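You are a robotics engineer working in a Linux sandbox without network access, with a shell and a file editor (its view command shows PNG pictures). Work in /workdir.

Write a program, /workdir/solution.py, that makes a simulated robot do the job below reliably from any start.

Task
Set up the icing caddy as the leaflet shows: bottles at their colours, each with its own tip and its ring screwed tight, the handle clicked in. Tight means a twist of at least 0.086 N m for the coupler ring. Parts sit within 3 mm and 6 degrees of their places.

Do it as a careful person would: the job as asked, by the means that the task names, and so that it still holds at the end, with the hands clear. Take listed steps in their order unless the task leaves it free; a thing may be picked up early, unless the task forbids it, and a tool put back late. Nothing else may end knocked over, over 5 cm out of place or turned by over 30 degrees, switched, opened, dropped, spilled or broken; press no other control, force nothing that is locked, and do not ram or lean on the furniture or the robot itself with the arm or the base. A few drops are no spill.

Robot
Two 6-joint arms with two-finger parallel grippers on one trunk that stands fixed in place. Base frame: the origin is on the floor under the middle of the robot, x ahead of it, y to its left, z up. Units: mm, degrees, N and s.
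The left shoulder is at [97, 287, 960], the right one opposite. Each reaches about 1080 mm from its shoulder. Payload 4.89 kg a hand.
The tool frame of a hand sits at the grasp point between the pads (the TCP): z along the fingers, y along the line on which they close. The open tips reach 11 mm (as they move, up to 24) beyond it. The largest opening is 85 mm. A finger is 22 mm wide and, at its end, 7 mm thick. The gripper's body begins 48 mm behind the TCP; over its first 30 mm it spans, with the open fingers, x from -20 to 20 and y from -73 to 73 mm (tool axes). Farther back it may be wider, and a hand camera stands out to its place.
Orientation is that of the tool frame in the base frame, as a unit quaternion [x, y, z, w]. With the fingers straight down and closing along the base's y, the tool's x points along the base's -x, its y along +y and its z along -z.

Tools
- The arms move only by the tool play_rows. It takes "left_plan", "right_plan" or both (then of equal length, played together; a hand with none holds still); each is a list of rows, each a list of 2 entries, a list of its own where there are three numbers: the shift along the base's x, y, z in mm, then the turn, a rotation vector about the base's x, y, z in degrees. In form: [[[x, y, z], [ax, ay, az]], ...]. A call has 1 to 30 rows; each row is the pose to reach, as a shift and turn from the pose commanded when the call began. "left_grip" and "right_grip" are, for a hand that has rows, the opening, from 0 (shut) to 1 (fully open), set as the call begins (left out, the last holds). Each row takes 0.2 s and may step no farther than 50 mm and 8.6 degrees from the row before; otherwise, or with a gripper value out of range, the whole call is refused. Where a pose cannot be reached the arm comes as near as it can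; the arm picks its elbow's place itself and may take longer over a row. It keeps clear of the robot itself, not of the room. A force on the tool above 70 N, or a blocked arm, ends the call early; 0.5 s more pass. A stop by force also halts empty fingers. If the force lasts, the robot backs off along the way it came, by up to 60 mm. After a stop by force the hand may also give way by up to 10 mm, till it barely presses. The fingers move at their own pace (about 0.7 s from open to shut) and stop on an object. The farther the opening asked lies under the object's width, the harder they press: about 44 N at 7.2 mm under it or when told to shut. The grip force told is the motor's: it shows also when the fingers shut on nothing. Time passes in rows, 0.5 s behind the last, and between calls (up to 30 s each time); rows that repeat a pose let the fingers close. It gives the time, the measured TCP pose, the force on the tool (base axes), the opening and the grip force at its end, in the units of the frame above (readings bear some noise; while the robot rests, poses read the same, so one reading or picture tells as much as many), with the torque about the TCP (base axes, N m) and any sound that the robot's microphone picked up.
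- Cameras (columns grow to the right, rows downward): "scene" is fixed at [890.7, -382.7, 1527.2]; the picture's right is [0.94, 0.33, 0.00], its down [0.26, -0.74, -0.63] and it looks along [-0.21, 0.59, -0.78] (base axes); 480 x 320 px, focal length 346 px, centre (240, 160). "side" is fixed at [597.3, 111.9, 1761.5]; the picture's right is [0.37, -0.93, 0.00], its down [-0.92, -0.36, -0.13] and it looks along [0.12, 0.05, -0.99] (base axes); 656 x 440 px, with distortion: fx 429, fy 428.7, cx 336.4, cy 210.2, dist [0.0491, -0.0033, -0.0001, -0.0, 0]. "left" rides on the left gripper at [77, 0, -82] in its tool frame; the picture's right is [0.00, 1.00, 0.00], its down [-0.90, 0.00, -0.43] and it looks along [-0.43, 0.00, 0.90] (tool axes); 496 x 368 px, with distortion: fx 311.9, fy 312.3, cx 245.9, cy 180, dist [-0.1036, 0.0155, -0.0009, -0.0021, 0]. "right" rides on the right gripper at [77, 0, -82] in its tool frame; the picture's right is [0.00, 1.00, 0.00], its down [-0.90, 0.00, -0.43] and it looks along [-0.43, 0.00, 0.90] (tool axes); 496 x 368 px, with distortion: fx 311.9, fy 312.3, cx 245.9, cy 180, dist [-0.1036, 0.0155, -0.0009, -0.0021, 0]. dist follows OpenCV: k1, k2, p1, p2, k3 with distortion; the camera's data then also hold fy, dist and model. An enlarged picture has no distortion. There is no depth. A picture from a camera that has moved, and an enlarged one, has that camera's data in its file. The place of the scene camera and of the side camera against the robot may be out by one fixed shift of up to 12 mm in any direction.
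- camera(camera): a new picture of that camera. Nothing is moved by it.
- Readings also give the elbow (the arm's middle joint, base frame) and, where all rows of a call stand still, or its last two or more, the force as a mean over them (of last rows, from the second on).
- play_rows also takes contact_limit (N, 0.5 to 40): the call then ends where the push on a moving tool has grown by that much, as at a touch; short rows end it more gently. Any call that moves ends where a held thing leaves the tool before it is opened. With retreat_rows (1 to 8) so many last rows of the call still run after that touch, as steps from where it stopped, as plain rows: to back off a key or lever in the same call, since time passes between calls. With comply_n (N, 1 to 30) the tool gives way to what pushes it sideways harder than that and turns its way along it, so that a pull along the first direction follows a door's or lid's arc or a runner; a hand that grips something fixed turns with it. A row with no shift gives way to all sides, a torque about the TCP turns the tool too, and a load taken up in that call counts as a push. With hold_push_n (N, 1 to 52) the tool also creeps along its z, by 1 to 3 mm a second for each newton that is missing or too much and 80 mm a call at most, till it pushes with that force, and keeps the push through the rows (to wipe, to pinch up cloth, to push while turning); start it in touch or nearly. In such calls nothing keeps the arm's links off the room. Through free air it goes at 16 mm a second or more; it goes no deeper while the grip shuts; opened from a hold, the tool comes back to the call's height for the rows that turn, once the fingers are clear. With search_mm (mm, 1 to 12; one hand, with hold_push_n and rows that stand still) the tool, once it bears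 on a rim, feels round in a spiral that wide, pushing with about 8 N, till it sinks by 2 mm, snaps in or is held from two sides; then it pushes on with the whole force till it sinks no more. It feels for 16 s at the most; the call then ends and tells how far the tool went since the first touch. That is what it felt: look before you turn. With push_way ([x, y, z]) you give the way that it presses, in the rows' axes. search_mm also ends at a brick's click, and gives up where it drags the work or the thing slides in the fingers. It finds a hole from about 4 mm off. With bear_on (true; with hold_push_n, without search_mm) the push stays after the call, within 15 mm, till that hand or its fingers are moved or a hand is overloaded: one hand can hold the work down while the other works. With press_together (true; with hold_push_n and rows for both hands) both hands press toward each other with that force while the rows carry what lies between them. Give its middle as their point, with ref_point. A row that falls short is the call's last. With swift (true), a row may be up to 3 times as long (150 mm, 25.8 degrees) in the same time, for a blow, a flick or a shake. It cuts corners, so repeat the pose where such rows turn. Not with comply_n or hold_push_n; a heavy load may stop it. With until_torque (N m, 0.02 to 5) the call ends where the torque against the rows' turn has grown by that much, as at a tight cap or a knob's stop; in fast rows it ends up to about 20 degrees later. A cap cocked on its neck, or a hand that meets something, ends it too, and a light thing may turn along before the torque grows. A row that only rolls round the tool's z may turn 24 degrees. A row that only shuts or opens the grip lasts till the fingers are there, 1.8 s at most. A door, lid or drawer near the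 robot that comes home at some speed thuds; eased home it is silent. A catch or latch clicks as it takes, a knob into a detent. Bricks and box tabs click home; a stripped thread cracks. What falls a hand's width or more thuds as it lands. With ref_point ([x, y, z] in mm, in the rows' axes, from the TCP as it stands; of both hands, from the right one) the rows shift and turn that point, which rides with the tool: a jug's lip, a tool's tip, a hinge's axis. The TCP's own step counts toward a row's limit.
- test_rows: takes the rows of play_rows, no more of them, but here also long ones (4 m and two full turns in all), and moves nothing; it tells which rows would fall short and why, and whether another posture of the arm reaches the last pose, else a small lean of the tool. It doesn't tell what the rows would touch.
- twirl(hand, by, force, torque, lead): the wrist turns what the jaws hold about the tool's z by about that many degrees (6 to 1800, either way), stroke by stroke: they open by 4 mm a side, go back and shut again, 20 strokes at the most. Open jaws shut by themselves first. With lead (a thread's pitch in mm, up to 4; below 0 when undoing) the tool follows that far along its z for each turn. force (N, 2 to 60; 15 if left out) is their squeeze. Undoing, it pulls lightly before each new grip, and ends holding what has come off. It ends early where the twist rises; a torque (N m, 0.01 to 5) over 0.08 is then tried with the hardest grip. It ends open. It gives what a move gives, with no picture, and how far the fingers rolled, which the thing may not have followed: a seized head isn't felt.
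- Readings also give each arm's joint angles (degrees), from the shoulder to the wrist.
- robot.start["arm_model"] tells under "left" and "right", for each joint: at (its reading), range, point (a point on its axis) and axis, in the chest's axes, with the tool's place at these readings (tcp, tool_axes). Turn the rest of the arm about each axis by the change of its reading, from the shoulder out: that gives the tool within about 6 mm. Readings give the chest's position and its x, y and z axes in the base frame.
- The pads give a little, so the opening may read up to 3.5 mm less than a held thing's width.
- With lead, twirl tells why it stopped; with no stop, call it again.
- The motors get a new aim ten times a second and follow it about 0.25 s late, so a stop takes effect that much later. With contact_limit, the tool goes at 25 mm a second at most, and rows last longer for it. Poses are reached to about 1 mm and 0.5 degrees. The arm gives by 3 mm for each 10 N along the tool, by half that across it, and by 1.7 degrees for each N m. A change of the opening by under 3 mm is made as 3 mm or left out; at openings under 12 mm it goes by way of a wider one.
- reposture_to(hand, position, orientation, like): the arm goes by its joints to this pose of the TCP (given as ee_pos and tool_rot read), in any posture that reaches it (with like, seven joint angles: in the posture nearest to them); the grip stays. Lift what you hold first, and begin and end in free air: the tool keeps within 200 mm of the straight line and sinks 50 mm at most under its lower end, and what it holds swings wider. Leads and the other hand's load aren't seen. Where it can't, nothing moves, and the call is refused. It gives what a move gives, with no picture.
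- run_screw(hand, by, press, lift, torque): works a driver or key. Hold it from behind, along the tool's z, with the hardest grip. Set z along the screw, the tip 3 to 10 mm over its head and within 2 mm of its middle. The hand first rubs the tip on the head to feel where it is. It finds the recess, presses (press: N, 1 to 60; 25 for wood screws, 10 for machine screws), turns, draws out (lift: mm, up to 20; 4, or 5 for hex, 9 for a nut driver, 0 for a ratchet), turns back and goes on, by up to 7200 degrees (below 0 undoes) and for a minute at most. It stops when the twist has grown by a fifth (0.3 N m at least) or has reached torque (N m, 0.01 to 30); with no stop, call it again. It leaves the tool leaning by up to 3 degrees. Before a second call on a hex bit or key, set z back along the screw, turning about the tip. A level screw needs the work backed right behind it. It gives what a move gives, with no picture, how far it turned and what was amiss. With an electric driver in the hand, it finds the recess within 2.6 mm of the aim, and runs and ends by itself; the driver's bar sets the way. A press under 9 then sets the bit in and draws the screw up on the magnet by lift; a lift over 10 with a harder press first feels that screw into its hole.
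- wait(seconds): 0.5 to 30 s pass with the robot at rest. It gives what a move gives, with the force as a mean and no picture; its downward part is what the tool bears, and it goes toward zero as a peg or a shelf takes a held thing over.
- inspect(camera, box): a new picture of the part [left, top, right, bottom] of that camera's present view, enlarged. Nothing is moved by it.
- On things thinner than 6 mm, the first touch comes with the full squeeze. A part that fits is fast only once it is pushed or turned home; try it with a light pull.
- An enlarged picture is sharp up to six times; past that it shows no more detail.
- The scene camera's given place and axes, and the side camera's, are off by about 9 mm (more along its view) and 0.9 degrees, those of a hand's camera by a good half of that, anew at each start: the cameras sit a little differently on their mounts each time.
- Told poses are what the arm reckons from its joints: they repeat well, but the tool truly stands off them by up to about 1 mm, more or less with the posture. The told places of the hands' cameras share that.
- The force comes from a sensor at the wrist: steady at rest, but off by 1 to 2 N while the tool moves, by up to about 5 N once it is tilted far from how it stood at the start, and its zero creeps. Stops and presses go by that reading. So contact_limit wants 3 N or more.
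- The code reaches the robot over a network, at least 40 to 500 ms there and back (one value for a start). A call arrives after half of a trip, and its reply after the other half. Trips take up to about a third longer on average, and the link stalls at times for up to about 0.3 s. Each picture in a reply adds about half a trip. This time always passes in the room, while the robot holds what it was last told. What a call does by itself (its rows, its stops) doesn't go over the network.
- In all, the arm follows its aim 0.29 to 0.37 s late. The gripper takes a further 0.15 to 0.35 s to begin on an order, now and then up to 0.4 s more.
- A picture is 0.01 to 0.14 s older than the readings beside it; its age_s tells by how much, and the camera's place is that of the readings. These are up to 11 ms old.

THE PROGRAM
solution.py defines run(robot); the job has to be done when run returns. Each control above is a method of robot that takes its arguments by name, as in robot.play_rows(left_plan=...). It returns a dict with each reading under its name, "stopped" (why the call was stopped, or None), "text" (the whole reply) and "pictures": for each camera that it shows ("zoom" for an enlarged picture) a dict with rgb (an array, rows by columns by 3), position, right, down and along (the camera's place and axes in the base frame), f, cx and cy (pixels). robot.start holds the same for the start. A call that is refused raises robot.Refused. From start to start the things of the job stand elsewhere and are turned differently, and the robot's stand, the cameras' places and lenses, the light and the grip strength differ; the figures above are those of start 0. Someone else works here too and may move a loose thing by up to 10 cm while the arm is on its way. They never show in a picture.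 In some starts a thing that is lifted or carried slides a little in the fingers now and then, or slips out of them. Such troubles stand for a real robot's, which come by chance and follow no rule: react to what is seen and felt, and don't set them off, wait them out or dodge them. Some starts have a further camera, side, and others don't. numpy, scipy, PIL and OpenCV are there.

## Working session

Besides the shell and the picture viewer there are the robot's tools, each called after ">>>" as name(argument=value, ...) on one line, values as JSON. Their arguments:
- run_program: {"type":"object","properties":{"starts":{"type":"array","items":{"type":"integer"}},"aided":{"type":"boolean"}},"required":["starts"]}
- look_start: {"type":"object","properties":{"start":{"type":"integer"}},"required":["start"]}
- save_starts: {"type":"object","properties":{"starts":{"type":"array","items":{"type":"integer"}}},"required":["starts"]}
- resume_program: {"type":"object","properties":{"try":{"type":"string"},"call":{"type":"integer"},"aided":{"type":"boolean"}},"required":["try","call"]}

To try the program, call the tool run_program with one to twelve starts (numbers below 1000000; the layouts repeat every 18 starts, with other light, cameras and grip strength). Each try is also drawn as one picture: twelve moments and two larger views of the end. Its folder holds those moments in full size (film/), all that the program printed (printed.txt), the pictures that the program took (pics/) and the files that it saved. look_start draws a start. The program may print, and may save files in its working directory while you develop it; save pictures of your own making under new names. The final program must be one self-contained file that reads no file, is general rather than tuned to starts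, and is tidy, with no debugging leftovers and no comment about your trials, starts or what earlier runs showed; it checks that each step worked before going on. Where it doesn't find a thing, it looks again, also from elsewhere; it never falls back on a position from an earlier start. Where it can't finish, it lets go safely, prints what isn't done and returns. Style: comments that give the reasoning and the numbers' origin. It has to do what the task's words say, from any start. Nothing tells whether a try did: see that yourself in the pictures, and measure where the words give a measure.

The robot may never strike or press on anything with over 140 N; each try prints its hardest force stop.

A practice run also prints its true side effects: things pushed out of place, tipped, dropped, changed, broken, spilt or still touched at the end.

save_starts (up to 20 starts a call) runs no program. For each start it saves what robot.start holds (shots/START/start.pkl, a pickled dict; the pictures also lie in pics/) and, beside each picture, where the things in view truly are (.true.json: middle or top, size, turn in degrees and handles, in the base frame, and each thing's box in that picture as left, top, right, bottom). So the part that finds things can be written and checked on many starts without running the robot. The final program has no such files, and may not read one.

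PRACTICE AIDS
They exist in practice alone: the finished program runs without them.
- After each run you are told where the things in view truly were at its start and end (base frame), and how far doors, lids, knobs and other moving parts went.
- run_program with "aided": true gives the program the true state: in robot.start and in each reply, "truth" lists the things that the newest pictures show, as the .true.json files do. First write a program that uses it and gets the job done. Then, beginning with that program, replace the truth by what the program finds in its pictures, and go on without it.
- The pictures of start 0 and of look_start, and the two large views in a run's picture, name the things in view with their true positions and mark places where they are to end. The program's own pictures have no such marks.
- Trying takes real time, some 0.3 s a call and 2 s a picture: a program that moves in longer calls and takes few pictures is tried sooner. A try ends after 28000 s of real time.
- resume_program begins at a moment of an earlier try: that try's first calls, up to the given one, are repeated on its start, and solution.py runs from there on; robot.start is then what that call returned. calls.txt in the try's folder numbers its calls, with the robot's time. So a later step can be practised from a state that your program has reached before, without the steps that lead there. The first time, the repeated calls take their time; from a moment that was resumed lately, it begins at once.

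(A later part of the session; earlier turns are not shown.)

View /workdir/v/a.png

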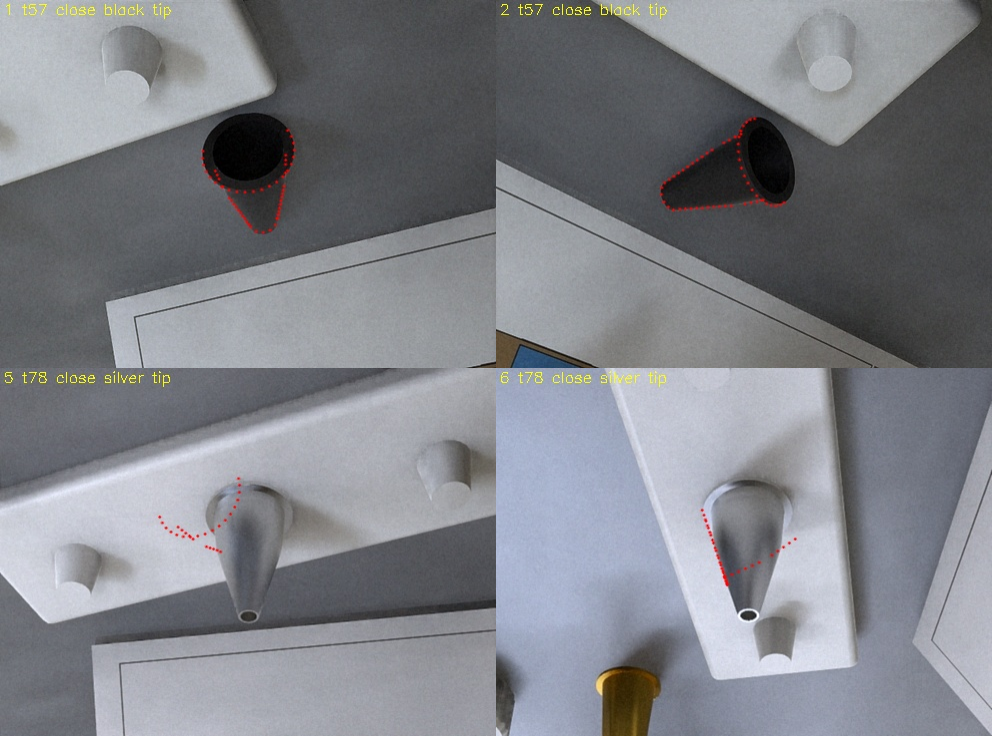

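```bash
cd /workdir && wc -l src/*.py && cat src/p1_shapes.py
```

```text
  248 src/p1_shapes.py
  319 src/p2_view.py
  181 src/p3_find.py
  154 src/p4_arm.py
  209 src/p5_plan.py
  191 src/p6_bench.py
  234 src/p7_job.py
   95 src/z_dev.py
 1631 total
import itertools

import cv2
import numpy as np
from scipy import ndimage
from scipy.spatial.transform import Rotation

X, Y, Z = np.eye(3)


# ---------------------------------------------------------------------------------------------
# Poses: 4 x 4 matrices, in mm and degrees
# ---------------------------------------------------------------------------------------------

def unit(v):
    v = np.asarray(v, float)
    return v / np.maximum(np.linalg.norm(v, axis=-1, keepdims=True), 1e-9)


def frame(axes=np.eye(3), at=(0, 0, 0)):
    pose = np.eye(4)
    pose[:3, :3], pose[:3, 3] = axes, at
    return pose


def shift(*by):
    return frame(at=np.ravel(by))


def turn(axis, degrees, about=(0, 0, 0)):
    axes = Rotation.from_rotvec(unit(axis) * degrees, degrees=True).as_matrix()
    return frame(axes, about - axes @ about)


def inverse(pose):
    return frame(pose[:3, :3].T, -pose[:3, :3].T @ pose[:3, 3])


def carry(pose, points):
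    return np.asarray(points, float) @ pose[:3, :3].T + pose[:3, 3]


def rotation_vector(pose):
    return Rotation.from_matrix(pose[:3, :3]).as_rotvec(degrees=True)


def angle_between(a, b):
    return np.degrees(np.arccos(np.clip(np.sum(unit(a) * unit(b), -1), -1, 1)))


def heading(v):
    return np.degrees(np.arctan2(v[1], v[0]))


def wrap(degrees, period=360):
    return (degrees + period / 2) % period - period / 2


def lattice(*ranges):
    return np.stack(np.meshgrid(*ranges, indexing="ij"), -1).reshape(-1, len(ranges)).astype(float)


# ---------------------------------------------------------------------------------------------
# Shapes. A solid tells how far points are from it (for clearance and for what hides what) and
# which edges a camera at `eye` may see of it, as points with tangents.
# ---------------------------------------------------------------------------------------------

def line(a, b, pitch):
    """Points along an edge; its very ends are left out, where other edges meet it."""
    a, b = np.asarray(a, float), np.asarray(b, float)
    n = max(1, int(np.linalg.norm(b - a) / pitch))
    share = (np.arange(n) + 1) / (n + 1)
    return a + share[:, None] * (b - a), np.tile(unit(b - a), (n, 1))


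def circle(centre, radius, pitch):
    angle = np.linspace(0, 2 * np.pi, max(10, int(2 * np.pi * radius / pitch)), endpoint=False)
    out = np.c_[np.cos(angle), np.sin(angle), 0 * angle]
    return centre + radius * out, np.cross(Z, out)


def rectangle(centre, half_u, half_v, pitch):
    corners = [np.add(centre, np.multiply(half_u, i) + np.multiply(half_v, j))
               for i, j in ((-1, -1), (1, -1), (1, 1), (-1, 1))]
    return [line(corners[k - 1], corners[k], pitch) for k in range(4)]


def flanks(a, b, radius, eye, pitch):
    """Both outlines of a round bar from a to b."""
    points, tangents = line(a, b, pitch)
    side = radius * unit(np.cross(tangents, eye - points))
    return [(points + side, tangents), (points - side, tangents)] if radius else [(points, tangents)]


class Block:
    def __init__(self, centre, size, rounding=0.0):
        self.centre, self.rounding = np.array(centre, float), rounding
        self.half = np.array(size) / 2 - rounding

    def distance(self, points):
        q = np.abs(points - self.centre) - self.half
        return np.linalg.norm(np.maximum(q, 0), axis=-1) + np.minimum(q.max(-1), 0) - self.rounding

    def edges(self, eye, pitch):
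        corners = lattice((-1, 1), (-1, 1), (-1, 1))
        return [edge for a, b in itertools.combinations(corners, 2) if np.sum(a != b) == 1
                for edge in flanks(self.centre + a * self.half, self.centre + b * self.half,
                                   self.rounding, eye, pitch)]


class Sheet(Block):
    """A block of which only the upper face is real; the depth stands for whatever props it up."""

    def edges(self, eye, pitch):
        return rectangle(self.centre + self.half * Z, self.half * X, self.half * Y, pitch)


class Bar:
    def __init__(self, a, b, radius):
        self.a, self.b, self.radius = np.array(a, float), np.array(b, float), radius

    def distance(self, points):
        along = self.b - self.a
        share = np.clip((points - self.a) @ along / (along @ along), 0, 1)
        return np.linalg.norm(points - self.a - share[..., None] * along, axis=-1) - self.radius

    def edges(self, eye, pitch):
        return flanks(self.a, self.b, self.radius, eye, pitch)


class Lathe:
    """A profile of (radius, height) pairs turned about an axis; `rims` are its sharp circles."""

    def __init__(self, profile, rims, pose=np.eye(4)):
        self.profile, self.rims, self.pose = np.array(profile, float), rims, pose
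        self.back = inverse(pose)

    def distance(self, points):
        local = carry(self.back, points)
        r, z = np.hypot(local[..., 0], local[..., 1]), local[..., 2]
        nearest, inside = np.full(r.shape, np.inf), np.zeros(r.shape, bool)
        for (r0, z0), (r1, z1) in zip(self.profile, self.profile[1:]):
            dr, dz = r1 - r0, z1 - z0
            share = np.clip(((r - r0) * dr + (z - z0) * dz) / (dr * dr + dz * dz), 0, 1)
            nearest = np.minimum(nearest, (r - r0 - share * dr) ** 2 + (z - z0 - share * dz) ** 2)
            if dz:
                inside ^= ((z0 > z) != (z1 > z)) & (r < r0 + (z - z0) * dr / dz)
        return np.where(inside, -1, 1) * np.sqrt(nearest)

    def edges(self, eye, pitch):
        eye = carry(self.back, eye)
        found = [circle(z * Z, r, pitch) for r, z in self.profile[list(self.rims)]]
        for (r0, z0), (r1, z1) in zip(self.profile, self.profile[1:]):
            if z1 - z0 < 3:
                continue
            # A cone's outline lies where its normal is square to the line of sight.
            cosine = (r0 + (r1 - r0) / (z1 - z0) * (eye[2] - z0)) / max(np.hypot(*eye[:2]), 1e-6)
            if abs(cosine) < 0.9:
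                for angle in np.arctan2(eye[1], eye[0]) + np.arccos(cosine) * np.array([-1, 1]):
                    out = np.array([np.cos(angle), np.sin(angle), 0])
                    found.append(line(r0 * out + z0 * Z, r1 * out + z1 * Z, pitch))
        return [(carry(self.pose, p), t @ self.pose[:3, :3].T) for p, t in found]


class Shape:
    """Solids, drawn edges (`marks`) and, as `bounds`, the corners of a box round it all."""

    def __init__(self, solids, low, high, pitch, marks=()):
        self.solids, self.pitch, self.marks = solids, pitch, list(marks)
        self.box = Block(np.add(low, high) / 2, np.subtract(high, low))
        self.bounds = lattice(*zip(low, high))

    def distance(self, points, exact_within=25):
        result = self.box.distance(points)
        near = result < exact_within
        if near.any() and self.solids:
            result[near] = np.min([solid.distance(points[near]) for solid in self.solids], 0)
        return result

    def edges(self, eye):
        found = self.marks + [edge for solid in self.solids for edge in solid.edges(eye, self.pitch)]
        return np.vstack([p for p, _ in found]), np.vstack([t for _, t in found])


# The parts' dimensions, as measured on them. Each frame has its origin under the part's middle.
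POCKET_X = {"pink": 66.0, "green": 0.0, "blue": -66.0}  # caddy: x along it, y to the colour labels
CADDY_TOP, POCKET_FLOOR, LABEL_Y = 40.0, 12.0, 33.0
LEG_X, LEG_DEPTH = 113.0, 20.0      # the handle's legs and the caddy's holes for them
GRIP_Z, REST_FLOOR = 140.0, 4.0     # the wooden grip over the legs' ends; the ends in the rest
BODY_TOP, NECK_TOP, BOTTLE_TOP = 60.0, 82.0, 91.0
TIP_HEIGHT, RING_HEIGHT, RACK_TOP = 34.0, 17.0, 10.0
RING_STARTS, RING_HOME = 75.0, 69.0  # the ring's lower edge on the bottle: two turns apart
THREAD_PITCH = 3.0
TIP_OF = {"pink": "silver", "green": "gold", "blue": "black"}  # the leaflet's step 3

CADDY = Shape(
    [Block((0, 0, 22), (260, 84, 35))], (-130, -42, 0), (130, 42, 40), 5,
    [edge for x in POCKET_X.values()
     for edge in rectangle((x, LABEL_Y, 40.3), 20.1 * X, 6.6 * Y, 3)
     + rectangle((x, 42.1, 22.8), 20.2 * X, 9.9 * Z, 4)])
BOTTLE = Shape(
    [Block((0, 0, 30.2), (41.2, 41.2, 60.4), 2.5),
     Lathe([(0, 55), (19.5, 55), (19.5, 60.6), (12.7, 68), (12.5, 81.7), (7.8, 81.7), (5.8, 91.3),
            (0, 91.3)], (2, 4, 6))],
    (-21, -21, 0), (21, 21, 91), 3)
RING = Shape(
    [Lathe([(13.4, 0), (17, 0), (17, 15.5), (15.6, 17.1), (9.75, 17.1), (9.75, 14), (13.4, 14),
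            (13.4, 0)], (0, 1, 3, 4))],
    (-17, -17, 0), (17, 17, 17), 2.5)
TIPS = {name: Shape(
    [Lathe([(0, 0), (11.25, 0), (11.25, 1), (9.2, 1), (8.15, 12.8), (nose, 34.2), (0, 34.2)], (2, 3, 5))],
    (-11, -11, 0), (11, 11, 34), 2) for name, nose in (("silver", 2.0), ("gold", 5.7), ("black", 4.0))}
RACK = Shape(
    [Block((0, 0, 5), (150, 47.4, 10), 2.3)]
    + [Lathe([(0, 9), (6.6, 9), (4.5, 22), (0, 22)], (2,), shift(x, 0, 0)) for x in (-50, 0, 50)],
    (-75, -24, 0), (75, 24, 22), 4)
REST = Shape([Block((0, 0, 16.5), (270.4, 50.4, 33))], (-135, -25, 0), (135, 25, 34), 6)
LEAFLET = Shape([Sheet((0, 0, -20), (421, 300, 40))], (-210, -150, -40), (210, 150, 0), 10)
LEAFLET_STANCE = shift(0, 0, 4) @ turn(X, 60.2) @ shift(0, 150, 0)  # it leans back from its lower edge
HANDLE = Shape(
    [Lathe([(0, -50), (9.5, -50), (10.9, -48), (10.9, 48), (9.5, 50), (0, 50)], (1, 4),
           shift(0, 0, GRIP_Z) @ turn(Y, 90)),
     Bar((-97, 0, GRIP_Z), (97, 0, GRIP_Z), 4)]
    + [Bar((s * x0, 0, z0), (s * x1, 0, z1), 4) for s in (-1, 1)
       for x0, z0, x1, z1 in ((LEG_X, 4, LEG_X, 123), (LEG_X, 123, 108, 135), (108, 135, 97, GRIP_Z))],
    (-118, -11, 0), (118, 11, 151), 5)


class Thing:
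    def __init__(self, name, shape, pose):
        self.name, self.shape, self.pose = name, shape, pose

    @property
    def middle(self):
        return carry(self.pose, self.shape.box.centre)

    @property
    def tilt(self):
        return angle_between(self.pose[:3, 2], Z)

    def at(self, pose):
        return Thing(self.name, self.shape, pose)

    def distance(self, points, exact_within=25):
        return self.shape.distance(carry(inverse(self.pose), points), exact_within)
```

```bash
cd /workdir && cat src/p2_view.py
```

```text
# ---------------------------------------------------------------------------------------------
# The hand and its camera (tool frame)
# ---------------------------------------------------------------------------------------------

CAMERA_TILT = 25.5  # the camera looks this far from the tool's z, towards the fingers
NOMINAL_MOUNT = shift(77, 0, -82) @ turn(Y, -CAMERA_TILT) @ turn(Z, 90)


def finger_reach(opening):
    """How far the fingers' ends lie beyond the TCP; they swing forward as they shut."""
    return np.interp(opening, (0, 20, 34, 45, 60, 85), (23.8, 24.1, 23.1, 21.8, 19.0, 10.8))


def finger_parts(opening):
    """Corners of each finger's pad, of the metal behind it and of its links."""
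    inner, end = opening / 2, finger_reach(opening)
    pad = lattice((-11, 11), (inner, inner + 7), (end - 38, end))
    back = lattice((-8, 8), (inner + 7, inner + 14), (end - 40, end - 8))
    links = np.vstack([lattice((-19, 19), (inner + 1, inner + 16), (end - 37,)),
                       lattice((-15, 15), (inner + 32,), (end - 44,)),
                       lattice((-19, 19), (8, 68), (-72,))])
    return [part * (1, side, 1) for part in (pad, back, links) for side in (-1, 1)]


def pad_edges(side):
    """The clear edges of a fully open finger's pad: of its light flank and of its dark face."""
    corners = np.array([(10.1, 50.0, -26), (10.1, 50.0, 9.1), (10.1, 43.1, 9.1), (10.1, 44.8, -26),
                        (10.1, 44.8, 9.1), (5.0, 43.1, 12.0), (-11.7, 43.1, 12.0), (-11.7, 43.1, -24)])
    corners *= (1, side, 1)
    return [line(corners[a], corners[b], 1.2) for a, b in ((0, 1), (1, 2), (3, 4), (5, 6), (6, 7))]


OPEN_PADS = Thing("pads", Shape([], (0, 0, 0), (0, 0, 0), 1, pad_edges(-1) + pad_edges(1)), np.eye(4))


class Eye:
    """What is learnt about one hand's camera: how it sits, and the bench's grey in its pictures."""

    def __init__(self):
        self.mount, self.grey, self.calibrated = NOMINAL_MOUNT, None, False


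class View:
    """One picture from a hand, with the tool's pose and opening as it was taken."""

    def __init__(self, picture, tool, opening, eye):
        self.picture, self.rgb = picture, picture["rgb"]
        self.tool, self.opening, self.eye = tool, opening, eye
        self.focal = np.array([picture["f"], picture.get("fy", picture["f"])])
        self.centre = np.array([picture["cx"], picture["cy"]]) - 0.5  # pixel 0 spans 0 to 1
        self.dist = picture.get("dist")
        self.size = np.array(self.rgb.shape[1::-1])
        self.cache, self.known = {}, []

    def without(self, things):
        """The same picture with the things masked out, to look for what they don't explain."""
        other = View(self.picture, self.tool, self.opening, self.eye)
        other.known = list(things)
        return other

    @property
    def pose(self):
        return self.tool @ self.eye.mount

    def project(self, points, pose=None):
        local = carry(inverse(self.pose if pose is None else pose), points)
        xy = local[..., :2] / np.maximum(local[..., 2:], 1.0)
        if self.dist is not None:
            k1, k2, p1, p2, k3 = self.dist
            x, y = xy[..., 0], xy[..., 1]
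            r2 = np.minimum(x * x + y * y, 2.0)  # the polynomial holds only inside the picture
            radial = 1 + r2 * (k1 + r2 * (k2 + r2 * k3))
            xy = np.stack([x * radial + 2 * p1 * x * y + p2 * (r2 + 2 * x * x),
                           y * radial + p1 * (r2 + 2 * y * y) + 2 * p2 * x * y], -1)
        return xy * self.focal + self.centre

    def pixels_per_mm(self, point):
        return self.focal[0] / max(carry(inverse(self.pose), point)[2], 20.0)

    def cached(self, key, make):
        if key not in self.cache:
            self.cache[key] = make()
        return self.cache[key]

    def unmasked(self):
        """1 where the picture shows the room, 0 on the hand's own fingers and along the border."""
        def make():
            mask = np.ones(self.rgb.shape[:2], np.uint8)
            for part in [] if self.opening is None else finger_parts(self.opening):
                between = np.vstack([part * s + part[k] * (1 - s)
                                     for k in range(len(part)) for s in (0.33, 1)])
                pixels = self.project(carry(self.tool, between)).clip(-5000, 5000)
                cv2.fillConvexPoly(mask, cv2.convexHull(pixels.astype(np.int32)), 0)
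            margin = int(0.8 * self.pixels_per_mm(self.tool[:3, 3])) + 1
            mask = cv2.erode(mask, np.ones((2 * margin + 1,) * 2, np.uint8), borderValue=0)
            for thing in self.known:
                edges = thing.shape.edges(carry(inverse(thing.pose), self.pose[:3, 3]))[0]
                hull = cv2.convexHull(self.project(carry(thing.pose, edges)).clip(-5000, 5000).astype(np.int32))
                cv2.polylines(cv2.fillConvexPoly(mask, hull, 0), [hull], True, 0, 7)
            return mask.astype("f4")
        return self.cached(("mask", self.eye.calibrated), make)

    def shows(self, pixels):
        return sample(self.unmasked(), pixels) > 0.99

    def colour(self, blur=0.7):
        """The picture in units of the bench's grey, which takes out brightness and colour cast."""
        return self.cached(("colour", blur), lambda: cv2.GaussianBlur(
            (self.rgb / self.eye.grey).astype("f4"), (0, 0), blur))

    def looks(self, name):
        """How much, from 0 to 1, each pixel looks like the named colour."""
        return self.cached(("looks", name), lambda: colour_class(self, name).astype("f4"))

    def slopes(self, blur):
        """The colour gradient's products (xx, xy, yy), scaled so that a step reads as its height."""
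        def make():
            image = np.sqrt(self.colour(blur)) * 2.5 * np.hypot(blur, 0.8)
            gx, gy = (cv2.Sobel(image, -1, i, 1 - i) / 8 for i in (1, 0))
            products = np.dstack([(gx * gx).sum(2), (gx * gy).sum(2), (gy * gy).sum(2)])
            return products * self.unmasked()[..., None]
        return self.cached(("slopes", blur), make)


def ramp(values, none, full):
    return np.clip((values - none) / (full - none), 0, 1)


HUES = {"pink": -32, "green": 114, "blue": -155, "wood": 38, "gold": 48}  # measured on the parts


def colour_class(view, name):
    """Hue and saturation are taken from logarithms, where shade doesn't change them.

    Against the bench (brightness 0.8 to 1.4), white parts measure 1.5 to 2.7 and the black tip
    about 0.4. Coloured parts have a saturation of 0.3 to 1.1, grey ones of less than 0.15.
    """
    image = view.colour()
    red, green, blue = np.moveaxis(np.log(image + 0.01), -1, 0)
    bright, coloured = image.max(2), ramp(np.ptp([red, green, blue], axis=0), 0.16, 0.32)
    if name in HUES:
        hue = np.degrees(np.arctan2((green - blue) * 0.866, red - (green + blue) / 2))
        return coloured * ramp(abs(wrap(hue - HUES[name])), 32, 18) * ramp(bright, 0.3, 0.5)
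    if name in ("busy", "calm"):  # the silver tip mirrors the bench; only its sharp detail shows it
        xx, _, yy = np.moveaxis(view.slopes(1.0), -1, 0)
        busy = ramp(cv2.GaussianBlur(np.sqrt(xx + yy).clip(0, 0.4), (0, 0), 2.5), 0.05, 0.2)
        return busy if name == "busy" else 1 - busy
    white = (1 - coloured) * ramp(bright, 1.3, 1.6)
    return {"white": white, "not white": 1 - white, "black": ramp(bright, 0.65, 0.45),
            "silver": (1 - coloured) * ramp(bright, 0.3, 0.5) * ramp(bright, 2.1, 1.5),
            "clutter": np.maximum(ramp(bright, 1.6, 1.8), coloured * ramp(bright, 0.6, 0.8))}[name]


def sample(image, pixels):
    """The image's values at any array of pixel positions; 0 outside it."""
    flat = np.asarray(pixels, "f4").reshape(-1, 2).clip(-9, 9000)
    rows = np.resize(flat, (len(flat) // 1024 + 1, 1024, 2))  # remap wants a picture-like array
    values = cv2.remap(image, rows, None, cv2.INTER_LINEAR).reshape((-1,) + image.shape[2:])
    return values[:len(flat)].reshape(np.shape(pixels)[:-1] + image.shape[2:])


# ---------------------------------------------------------------------------------------------
# Fitting a shape's edges to pictures
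# ---------------------------------------------------------------------------------------------

SIGHT_STEPS = np.cumsum(np.linspace(0.8, 14, 22))  # finer near the edge, out to 160 mm


def hidden(points, eye, things):
    """Which points the things hide from a camera at `eye`."""
    way = points[:, None] + SIGHT_STEPS[:, None] * unit(eye - points)[:, None]
    result = np.zeros(len(points), bool)
    if len(points):
        low, high = way.min((0, 1)), way.max((0, 1))
        for thing in things:
            corners = carry(thing.pose, thing.shape.bounds)
            if np.all(corners.min(0) < high) and np.all(corners.max(0) > low):
                result |= (thing.distance(way, 0) < -0.2).any(1)
    return result


def seen_edges(thing, view, others=()):
    """The thing's edge points that the view should show, and their normals in the picture."""
    eye = view.pose[:3, 3]
    points, tangents = thing.shape.edges(carry(inverse(thing.pose), eye))
    points, tangents = carry(thing.pose, points), tangents @ thing.pose[:3, :3].T
    pixels = view.project(points)
    along = view.project(points + 0.1 * tangents) - pixels
    keep = view.shows(pixels)
    keep[keep] = ~hidden(points[keep], eye, [thing, *others])
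    return points[keep], unit(along[keep])[:, ::-1] * (1, -1)


def edge_evidence(view, pixels, normals, blur):
    """Near 1 on a clear edge of that direction, 0 on a plain surface, below 0 across an edge."""
    xx, xy, yy = np.moveaxis(sample(view.slopes(blur), pixels), -1, 0)
    across = xx * normals[:, 0] ** 2 + 2 * xy * normals[:, 0] * normals[:, 1] + yy * normals[:, 1] ** 2
    across, along = np.sqrt(np.maximum(across, 0)), np.sqrt(np.maximum(xx + yy - across, 0))
    return (across - along) / (across + along + 0.08)  # 0.08: a few times the cameras' grain


def matches(thing, views, others, offsets, slack):
    """Mean edge evidence for the thing at each of the offsets, give or take `slack` mm."""
    total, count = np.zeros(len(offsets)), 15.0  # a few edge points alone are not to convince
    for view in views:
        points, normals = seen_edges(thing, view, others)
        if len(points):
            blur = 1.5 ** round(np.log(max(1.0, slack * view.pixels_per_mm(thing.middle))) / np.log(1.5))
            total += edge_evidence(view, view.project(points + offsets[:, None]), normals, blur).sum(1)
            count += len(points)
    return total / count


def match(thing, views, others=()):
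    return matches(thing, views, others, np.zeros((1, 3)), 0.4)[0]


def nearest_edges(view, pixels, normals, reach):
    """For each pixel, the way along its normal to the likeliest edge, and that edge's weight."""
    steps = np.arange(-np.ceil(reach) - 2, np.ceil(reach) + 2.1, 0.5)
    across = pixels[:, None] + steps[:, None] * normals[:, None]
    aside = normals[:, None, ::-1] * (1.5, -1.5)
    profile = sum(sample(view.colour(), across + k * aside) for k in (-1, 0, 1)) / 3
    slope = np.linalg.norm(profile[:, 4:] - profile[:, :-4], axis=-1)
    slope *= view.shows(across)[:, 2:-2]
    steps = steps[2:-2]
    inner = slope[:, 1:-1]
    peaks = np.sqrt(inner) * (inner >= slope[:, :-2]) * (inner > slope[:, 2:])
    k = 1 + np.argmax(peaks * np.exp(-(steps[1:-1] / reach) ** 2), 1)
    before, top, after = (slope[np.arange(len(k)), k + d] for d in (-1, 0, 1))
    between = np.clip(0.5 * (after - before) / np.maximum(2 * top - before - after, 1e-6), -1, 1)
    return steps[k] + 0.5 * between, peaks.any(1) * top ** 2 / (top ** 2 + 0.08 ** 2)


def nudge(pose, ways, amounts, pivot):
    """The pose moved along and turned about axes: `ways` holds (is it a turn, axis) pairs."""
    for (turns, axis), amount in zip(ways, amounts):
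        pose = (turn(axis, amount, pivot) if turns else shift(amount * axis)) @ pose
    return pose


SLIDE = [(False, X), (False, Y)]
SWIVEL = SLIDE + [(True, Z)]
RISE = [(False, Z)]
TILT = [(True, X), (True, Y)]
ANY_WAY = SWIVEL + RISE + TILT


def edge_equations(thing, view, ways, mount_ways, others, within):
    """Per edge point: how it moves with each way, how far the picture's edge is, and a weight."""
    points, normals = seen_edges(thing, view, others)
    if not len(points):
        return np.zeros((0, len(ways) + len(mount_ways) + 2))
    pixels = view.project(points)
    reach = max(within * view.pixels_per_mm(thing.middle), 1.5)
    miss, weight = nearest_edges(view, pixels, normals, reach)
    moved = [view.project(carry(nudge(np.eye(4), [way], [0.01], thing.middle), points)) for way in ways]
    moved += [view.project(points, view.pose @ nudge(np.eye(4), [way], [0.01], 0 * Z))
              for way in mount_ways]
    rates = [((m - pixels) * normals).sum(1) / 0.01 for m in moved]
    return np.column_stack([np.array(rates + [miss]).T / reach, weight])


def solve_robustly(equations):
    """Least squares with Cauchy weights, so that stray edges lose their say."""
    rates, misses, weights = equations[:, :-2], equations[:, -2], equations[:, -1]
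    step = np.zeros(rates.shape[1])
    for _ in range(5):
        w = weights / (1 + ((misses - rates @ step) / 0.35) ** 2)
        step = np.linalg.solve(rates.T @ (w[:, None] * rates) + 0.02 * np.eye(len(step)),
                               rates.T @ (w * misses))
    return step


def fit(thing, views, ways, others=(), reach=3.0):
    """The thing moved, in the given ways, until its edges lie on the pictures' edges.

    Edges are sought within `reach` mm, then ever nearer.
    """
    for within in np.geomspace(reach, 0.6, 7):
        step = solve_robustly(np.vstack([edge_equations(thing, view, ways, [], others, within)
                                         for view in views]))
        thing = thing.at(nudge(thing.pose, ways, step, thing.middle))
    return thing


def finger_gauge(views):
    """A picture of the open fingers alone, in the tool's frame: the room blurs away in the median."""
    alone = dict(views[0].picture, rgb=np.median([view.rgb for view in views], 0))
    return View(alone, np.eye(4), None, views[0].eye)


def calibrate_on_fingers(views):
    """Shifts the camera's mount till the pads are where the pictures show them."""
    pads, gauge, eye = OPEN_PADS, finger_gauge(views), views[0].eye
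    offsets = lattice(*[np.arange(-18, 18.1, 1.5)] * 3)  # thrice the error that the mount may have
    seen = pads.at(shift(offsets[np.argmax(matches(pads, [gauge], (), offsets, slack=0.8))]))
    seen = fit(seen, [gauge], SLIDE + RISE, reach=1.5)
    eye.mount, eye.calibrated = inverse(seen.pose) @ eye.mount, True
    return match(pads, [gauge])


def calibrate_on_thing(thing, views, gauge_views, others=()):
    """Solves for the whole mount and an upright thing's pose together; returns the thing.

    The pads fix where the camera is; the thing, seen from well-turned poses, fixes how it is turned.
    """
    pads, gauge, ways = OPEN_PADS, finger_gauge(gauge_views), SWIVEL + RISE
    for within in np.geomspace(4, 0.6, 9):
        on_pads = edge_equations(pads, gauge, ways, ANY_WAY, (), min(within, 1))
        on_pads[:, :len(ways)] = 0
        step = solve_robustly(np.vstack(
            [on_pads] + [edge_equations(thing, view, ways, ANY_WAY, others, within) for view in views]))
        thing = thing.at(nudge(thing.pose, ways, step[:len(ways)], thing.middle))
        gauge.eye.mount = gauge.eye.mount @ nudge(np.eye(4), ANY_WAY, step[len(ways):], 0 * Z)
    return thing
```

```bash
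cd /workdir && cat src/p3_find.py
```

```text
# ---------------------------------------------------------------------------------------------
# Finding things: a rough search by colour over the whole bench, then a check by their edges
# ---------------------------------------------------------------------------------------------

def headings(pose, step, period=360):
    return [turn(Z, angle) @ pose for angle in np.arange(0, period, step)]


def tipped(shape, tilt, lowest):
    """The shape tipped over about its y, its middle over the origin and `lowest` on the ground."""
    pose = turn(Y, tilt) @ shift(-shape.box.centre)
    return shift(0, 0, -carry(pose, lowest)[2]) @ pose


def outline(half_x, half_y, z):
    return np.vstack([points for points, _ in rectangle(z * Z, half_x * X, half_y * Y, 25)])


class Kind:
    """A kind of thing: its shape, the poses it rests in, and the colours at some of its points."""

    def __init__(self, name, shape, stances, spots):
        self.name, self.shape, self.stances, self.spots = name, shape, stances, spots


def bottle_kind(colour):
    return Kind(colour + " bottle", BOTTLE,
                headings(np.eye(4), 15, 90) + headings(tipped(BOTTLE, 90, (20.6, 0, 30)), 15),
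                [(colour, lattice((-17, 17), (-17, 17), (8, 32, 56))), ("white", [(0, 0, 76), (0, 0, 88)])])


def ring_kind(colour):
    """The rings are all alike; each is named after the bottle that it will go on."""
    return Kind(colour + " ring", RING, [np.eye(4)],
                [("white", circle(17 * Z, 13, 8)[0]), ("not white", circle(8 * Z, 28, 12)[0])])


def tip_kind(finish):
    shape = TIPS[finish]
    flange, waist, nose = shape.solids[0].profile[[2, 4, 5]]
    # A fallen tip lies on its flange and on its nose, or on its waist if that touches first.
    slope = min((flange[0] - r) / (z - flange[1]) for r, z in (waist, nose))
    lying = tipped(shape, 90 + np.degrees(np.arctan(slope)), (flange[0], 0, flange[1]))
    inside = lattice((-4, 4), (-4, 4), (4, 12, 20))
    return Kind(finish + " tip", shape, [np.eye(4)] + headings(lying, 15), 
                [("busy", inside), (finish, inside), ("calm", circle(15 * Z, 34, 20)[0])])


KINDS = {kind.name: kind for kind in [
    Kind("caddy", CADDY, headings(np.eye(4), 4),
         [(colour, lattice((x - 12, x, x + 12), (LABEL_Y,), (CADDY_TOP,))) for colour, x in POCKET_X.items()]
         + [("wood", lattice((-122, -100, 100, 122), (-32, 32), (CADDY_TOP,)))]),
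    Kind("leaflet", LEAFLET, headings(LEAFLET_STANCE, 3),
         [("white", np.r_[lattice(range(-200, 201, 50), (-143,), (0,)), lattice((-203, 203), (-110, -70), (0,))]),
          ("not white", lattice(range(-200, 201, 50), (-162,), (8,))),
          ("not white", lattice((-228, 228), (-140, -110), (0,)))]),
    Kind("rest", REST, headings(np.eye(4), 3, 180),
         [("white", outline(128, 18, 33)), ("not white", outline(150, 46, 33))]),
    Kind("rack", RACK, headings(np.eye(4), 5, 180),
         [("white", outline(68, 17, RACK_TOP)), ("not white", outline(84, 33, RACK_TOP))]),
    *map(bottle_kind, POCKET_X),
    *map(ring_kind, POCKET_X),
    *map(tip_kind, ("black", "gold", "silver"))]}


def colour_agreement(kind, thing, views, others, skip=()):
    """The product, over the kind's colours, of how well the thing's points show them."""
    score = 1.0
    for name, points in [spot for spot in kind.spots if spot[0] not in skip]:
        points, total, count = carry(thing.pose, points), 0.0, 1e-6
        for view in views:
            pixels = view.project(points)
            shown = view.shows(pixels) & ~hidden(points, view.pose[:3, 3], others)
            total, count = total + sample(view.looks(name), pixels[shown]).sum(), count + shown.sum()
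        score *= total / count
    return score


class Overview:
    """Wide views, laid over a level grid: how each cell looks at a given height."""
    CELL = 4.0

    def __init__(self, views, low, high):
        self.views, self.low = views, np.array(low, float)
        self.cells = np.stack(np.meshgrid(*[np.arange(a, b, self.CELL) for a, b in zip(low, high)],
                                          indexing="ij"), -1)
        self.pixels, self.layers = {}, {}

    def points(self, height):
        return np.dstack([self.cells, np.full(self.cells.shape[:2], height)])

    def layer(self, name, height):
        level = int(round(height / self.CELL))
        if level not in self.pixels:
            pixels = [view.project(self.points(level * self.CELL)).astype("f4") for view in self.views]
            self.pixels[level] = [(p, view.shows(p)) for p, view in zip(pixels, self.views)]
        if (name, level) not in self.layers:
            seen = self.pixels[level]
            total = sum(sample(view.looks(name), p) * shown for view, (p, shown) in zip(self.views, seen))
            # The 0.3 makes several views that agree count for more than a single one.
            self.layers[name, level] = (total / (sum(shown for _, shown in seen) + 0.3)).astype("f4")
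        return self.layers[name, level]

    def colour_score(self, kind, stance):
        """For each cell, how well the colours agree with the kind resting there in that stance."""
        score = 1.0
        for name, points in kind.spots:
            score = score * sum(np.roll(self.layer(name, z), (-round(x / self.CELL), -round(y / self.CELL)), (0, 1))
                                for x, y, z in carry(stance, points)) / len(points)
        return score

    def candidates(self, kind, level, allowed=True):
        """Places where the kind may rest at that level, best first: (colour score, likely poses)."""
        stances = [shift(0, 0, level) @ stance for stance in kind.stances]
        scores = np.array([self.colour_score(kind, stance) for stance in stances])
        best = scores.max(0) * allowed
        peaks = np.argwhere((best == ndimage.maximum_filter(best, 5)) & (best > 0.05))
        return [(best[i, j], [shift(*self.cells[i, j], 0) @ stances[k]
                              for k, score in enumerate(scores[:, i, j]) if k == 0 or score > 0.6 * best[i, j]])
                for i, j in sorted(peaks, key=lambda peak: -best[tuple(peak)])]


def nearest_views(views, point, count=5):
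    showing = [view for view in views if view.shows(view.project(point))]
    return sorted(showing, key=lambda view: -view.pixels_per_mm(point))[:count]


def settle(kind, poses, views, others, span=10):
    """The kind's best edge fit near the given resting poses, and its score."""
    things = [Thing(kind.name, kind.shape, pose) for pose in poses]
    views = nearest_views(views, things[0].middle) if kind.shape.box.half.max() < 80 else views
    if not views:
        return 0.0, things[0]
    offsets = lattice(*[np.arange(-span, span + 1, 2)] * 2, (0,))
    scores = np.array([matches(thing, views, others, offsets, slack=1.2) for thing in things])
    k, n = np.unravel_index(scores.argmax(), scores.shape)
    thing = fit(things[k].at(shift(offsets[n]) @ things[k].pose), views, SWIVEL, others,
                reach=2 + 0.04 * kind.shape.box.half.max())
    return match(thing, views, others), thing


class Clutter:
    """Light or coloured things of unknown shape on the bench, such as the neighbouring job's.

    Only their ground plan is known, so they count as rising steeply from their outline.
    """
    name = "clutter"

    def __init__(self, overview, level):
        covered = overview.layer("clutter", level) > 0.55
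        covered = ndimage.binary_fill_holes(ndimage.binary_closing(np.pad(covered, 8, "edge"), iterations=3))
        covered = ndimage.binary_opening(covered, np.ones((12, 12)))[8:-8, 8:-8]  # drops what is ring-sized
        self.inside = (ndimage.distance_transform_edt(covered)
                       - ndimage.distance_transform_edt(~covered) if covered.any() else np.full(covered.shape, -99.0)) * overview.CELL
        self.low, self.level = overview.low, level

    def depth(self, points):
        """How far inside the outline the points lie, seen from above."""
        cells = (points[..., :2] - self.low) / Overview.CELL
        return ndimage.map_coordinates(self.inside, np.moveaxis(cells, -1, 0), order=1, mode="nearest")

    def distance(self, points, exact_within=None):
        depth, height = self.depth(points), points[..., 2] - self.level
        return np.maximum.reduce([-depth, (height - 15 - 3 * depth) / np.hypot(1, 3), height - 270])


def find(kind, views, overview, level, others, allowed, count=1):
    """The likeliest things of that kind, best first, each with a score from edges and colours."""
    seeds = overview.candidates(kind, level, allowed)[:count + 3]
    fits = [settle(kind, poses, views, others) for colour, poses in seeds if colour > 0.4 * seeds[0][0]]
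    for rack in others:
        if rack.shape is RACK and kind.shape in TIPS.values():  # tips may stand anywhere on it
            fits += [settle(kind, [rack.pose @ shift(x, 0, RACK_TOP)], views, others, span=26)
                     for x in (-50, 0, 50)]
    tips_and_rings = [thing for thing in others if thing.shape.box.half.max() < 20]
    found = sorted([(edges * np.sqrt(colour_agreement(kind, thing, views, others)), thing)
                    for edges, thing in fits], key=lambda entry: -entry[0])
    return [(score, thing) for k, (score, thing) in enumerate(found)
            if all(np.linalg.norm(thing.middle - other.middle) > 15
                   for other in tips_and_rings + [better for _, better in found[:k]])]
```

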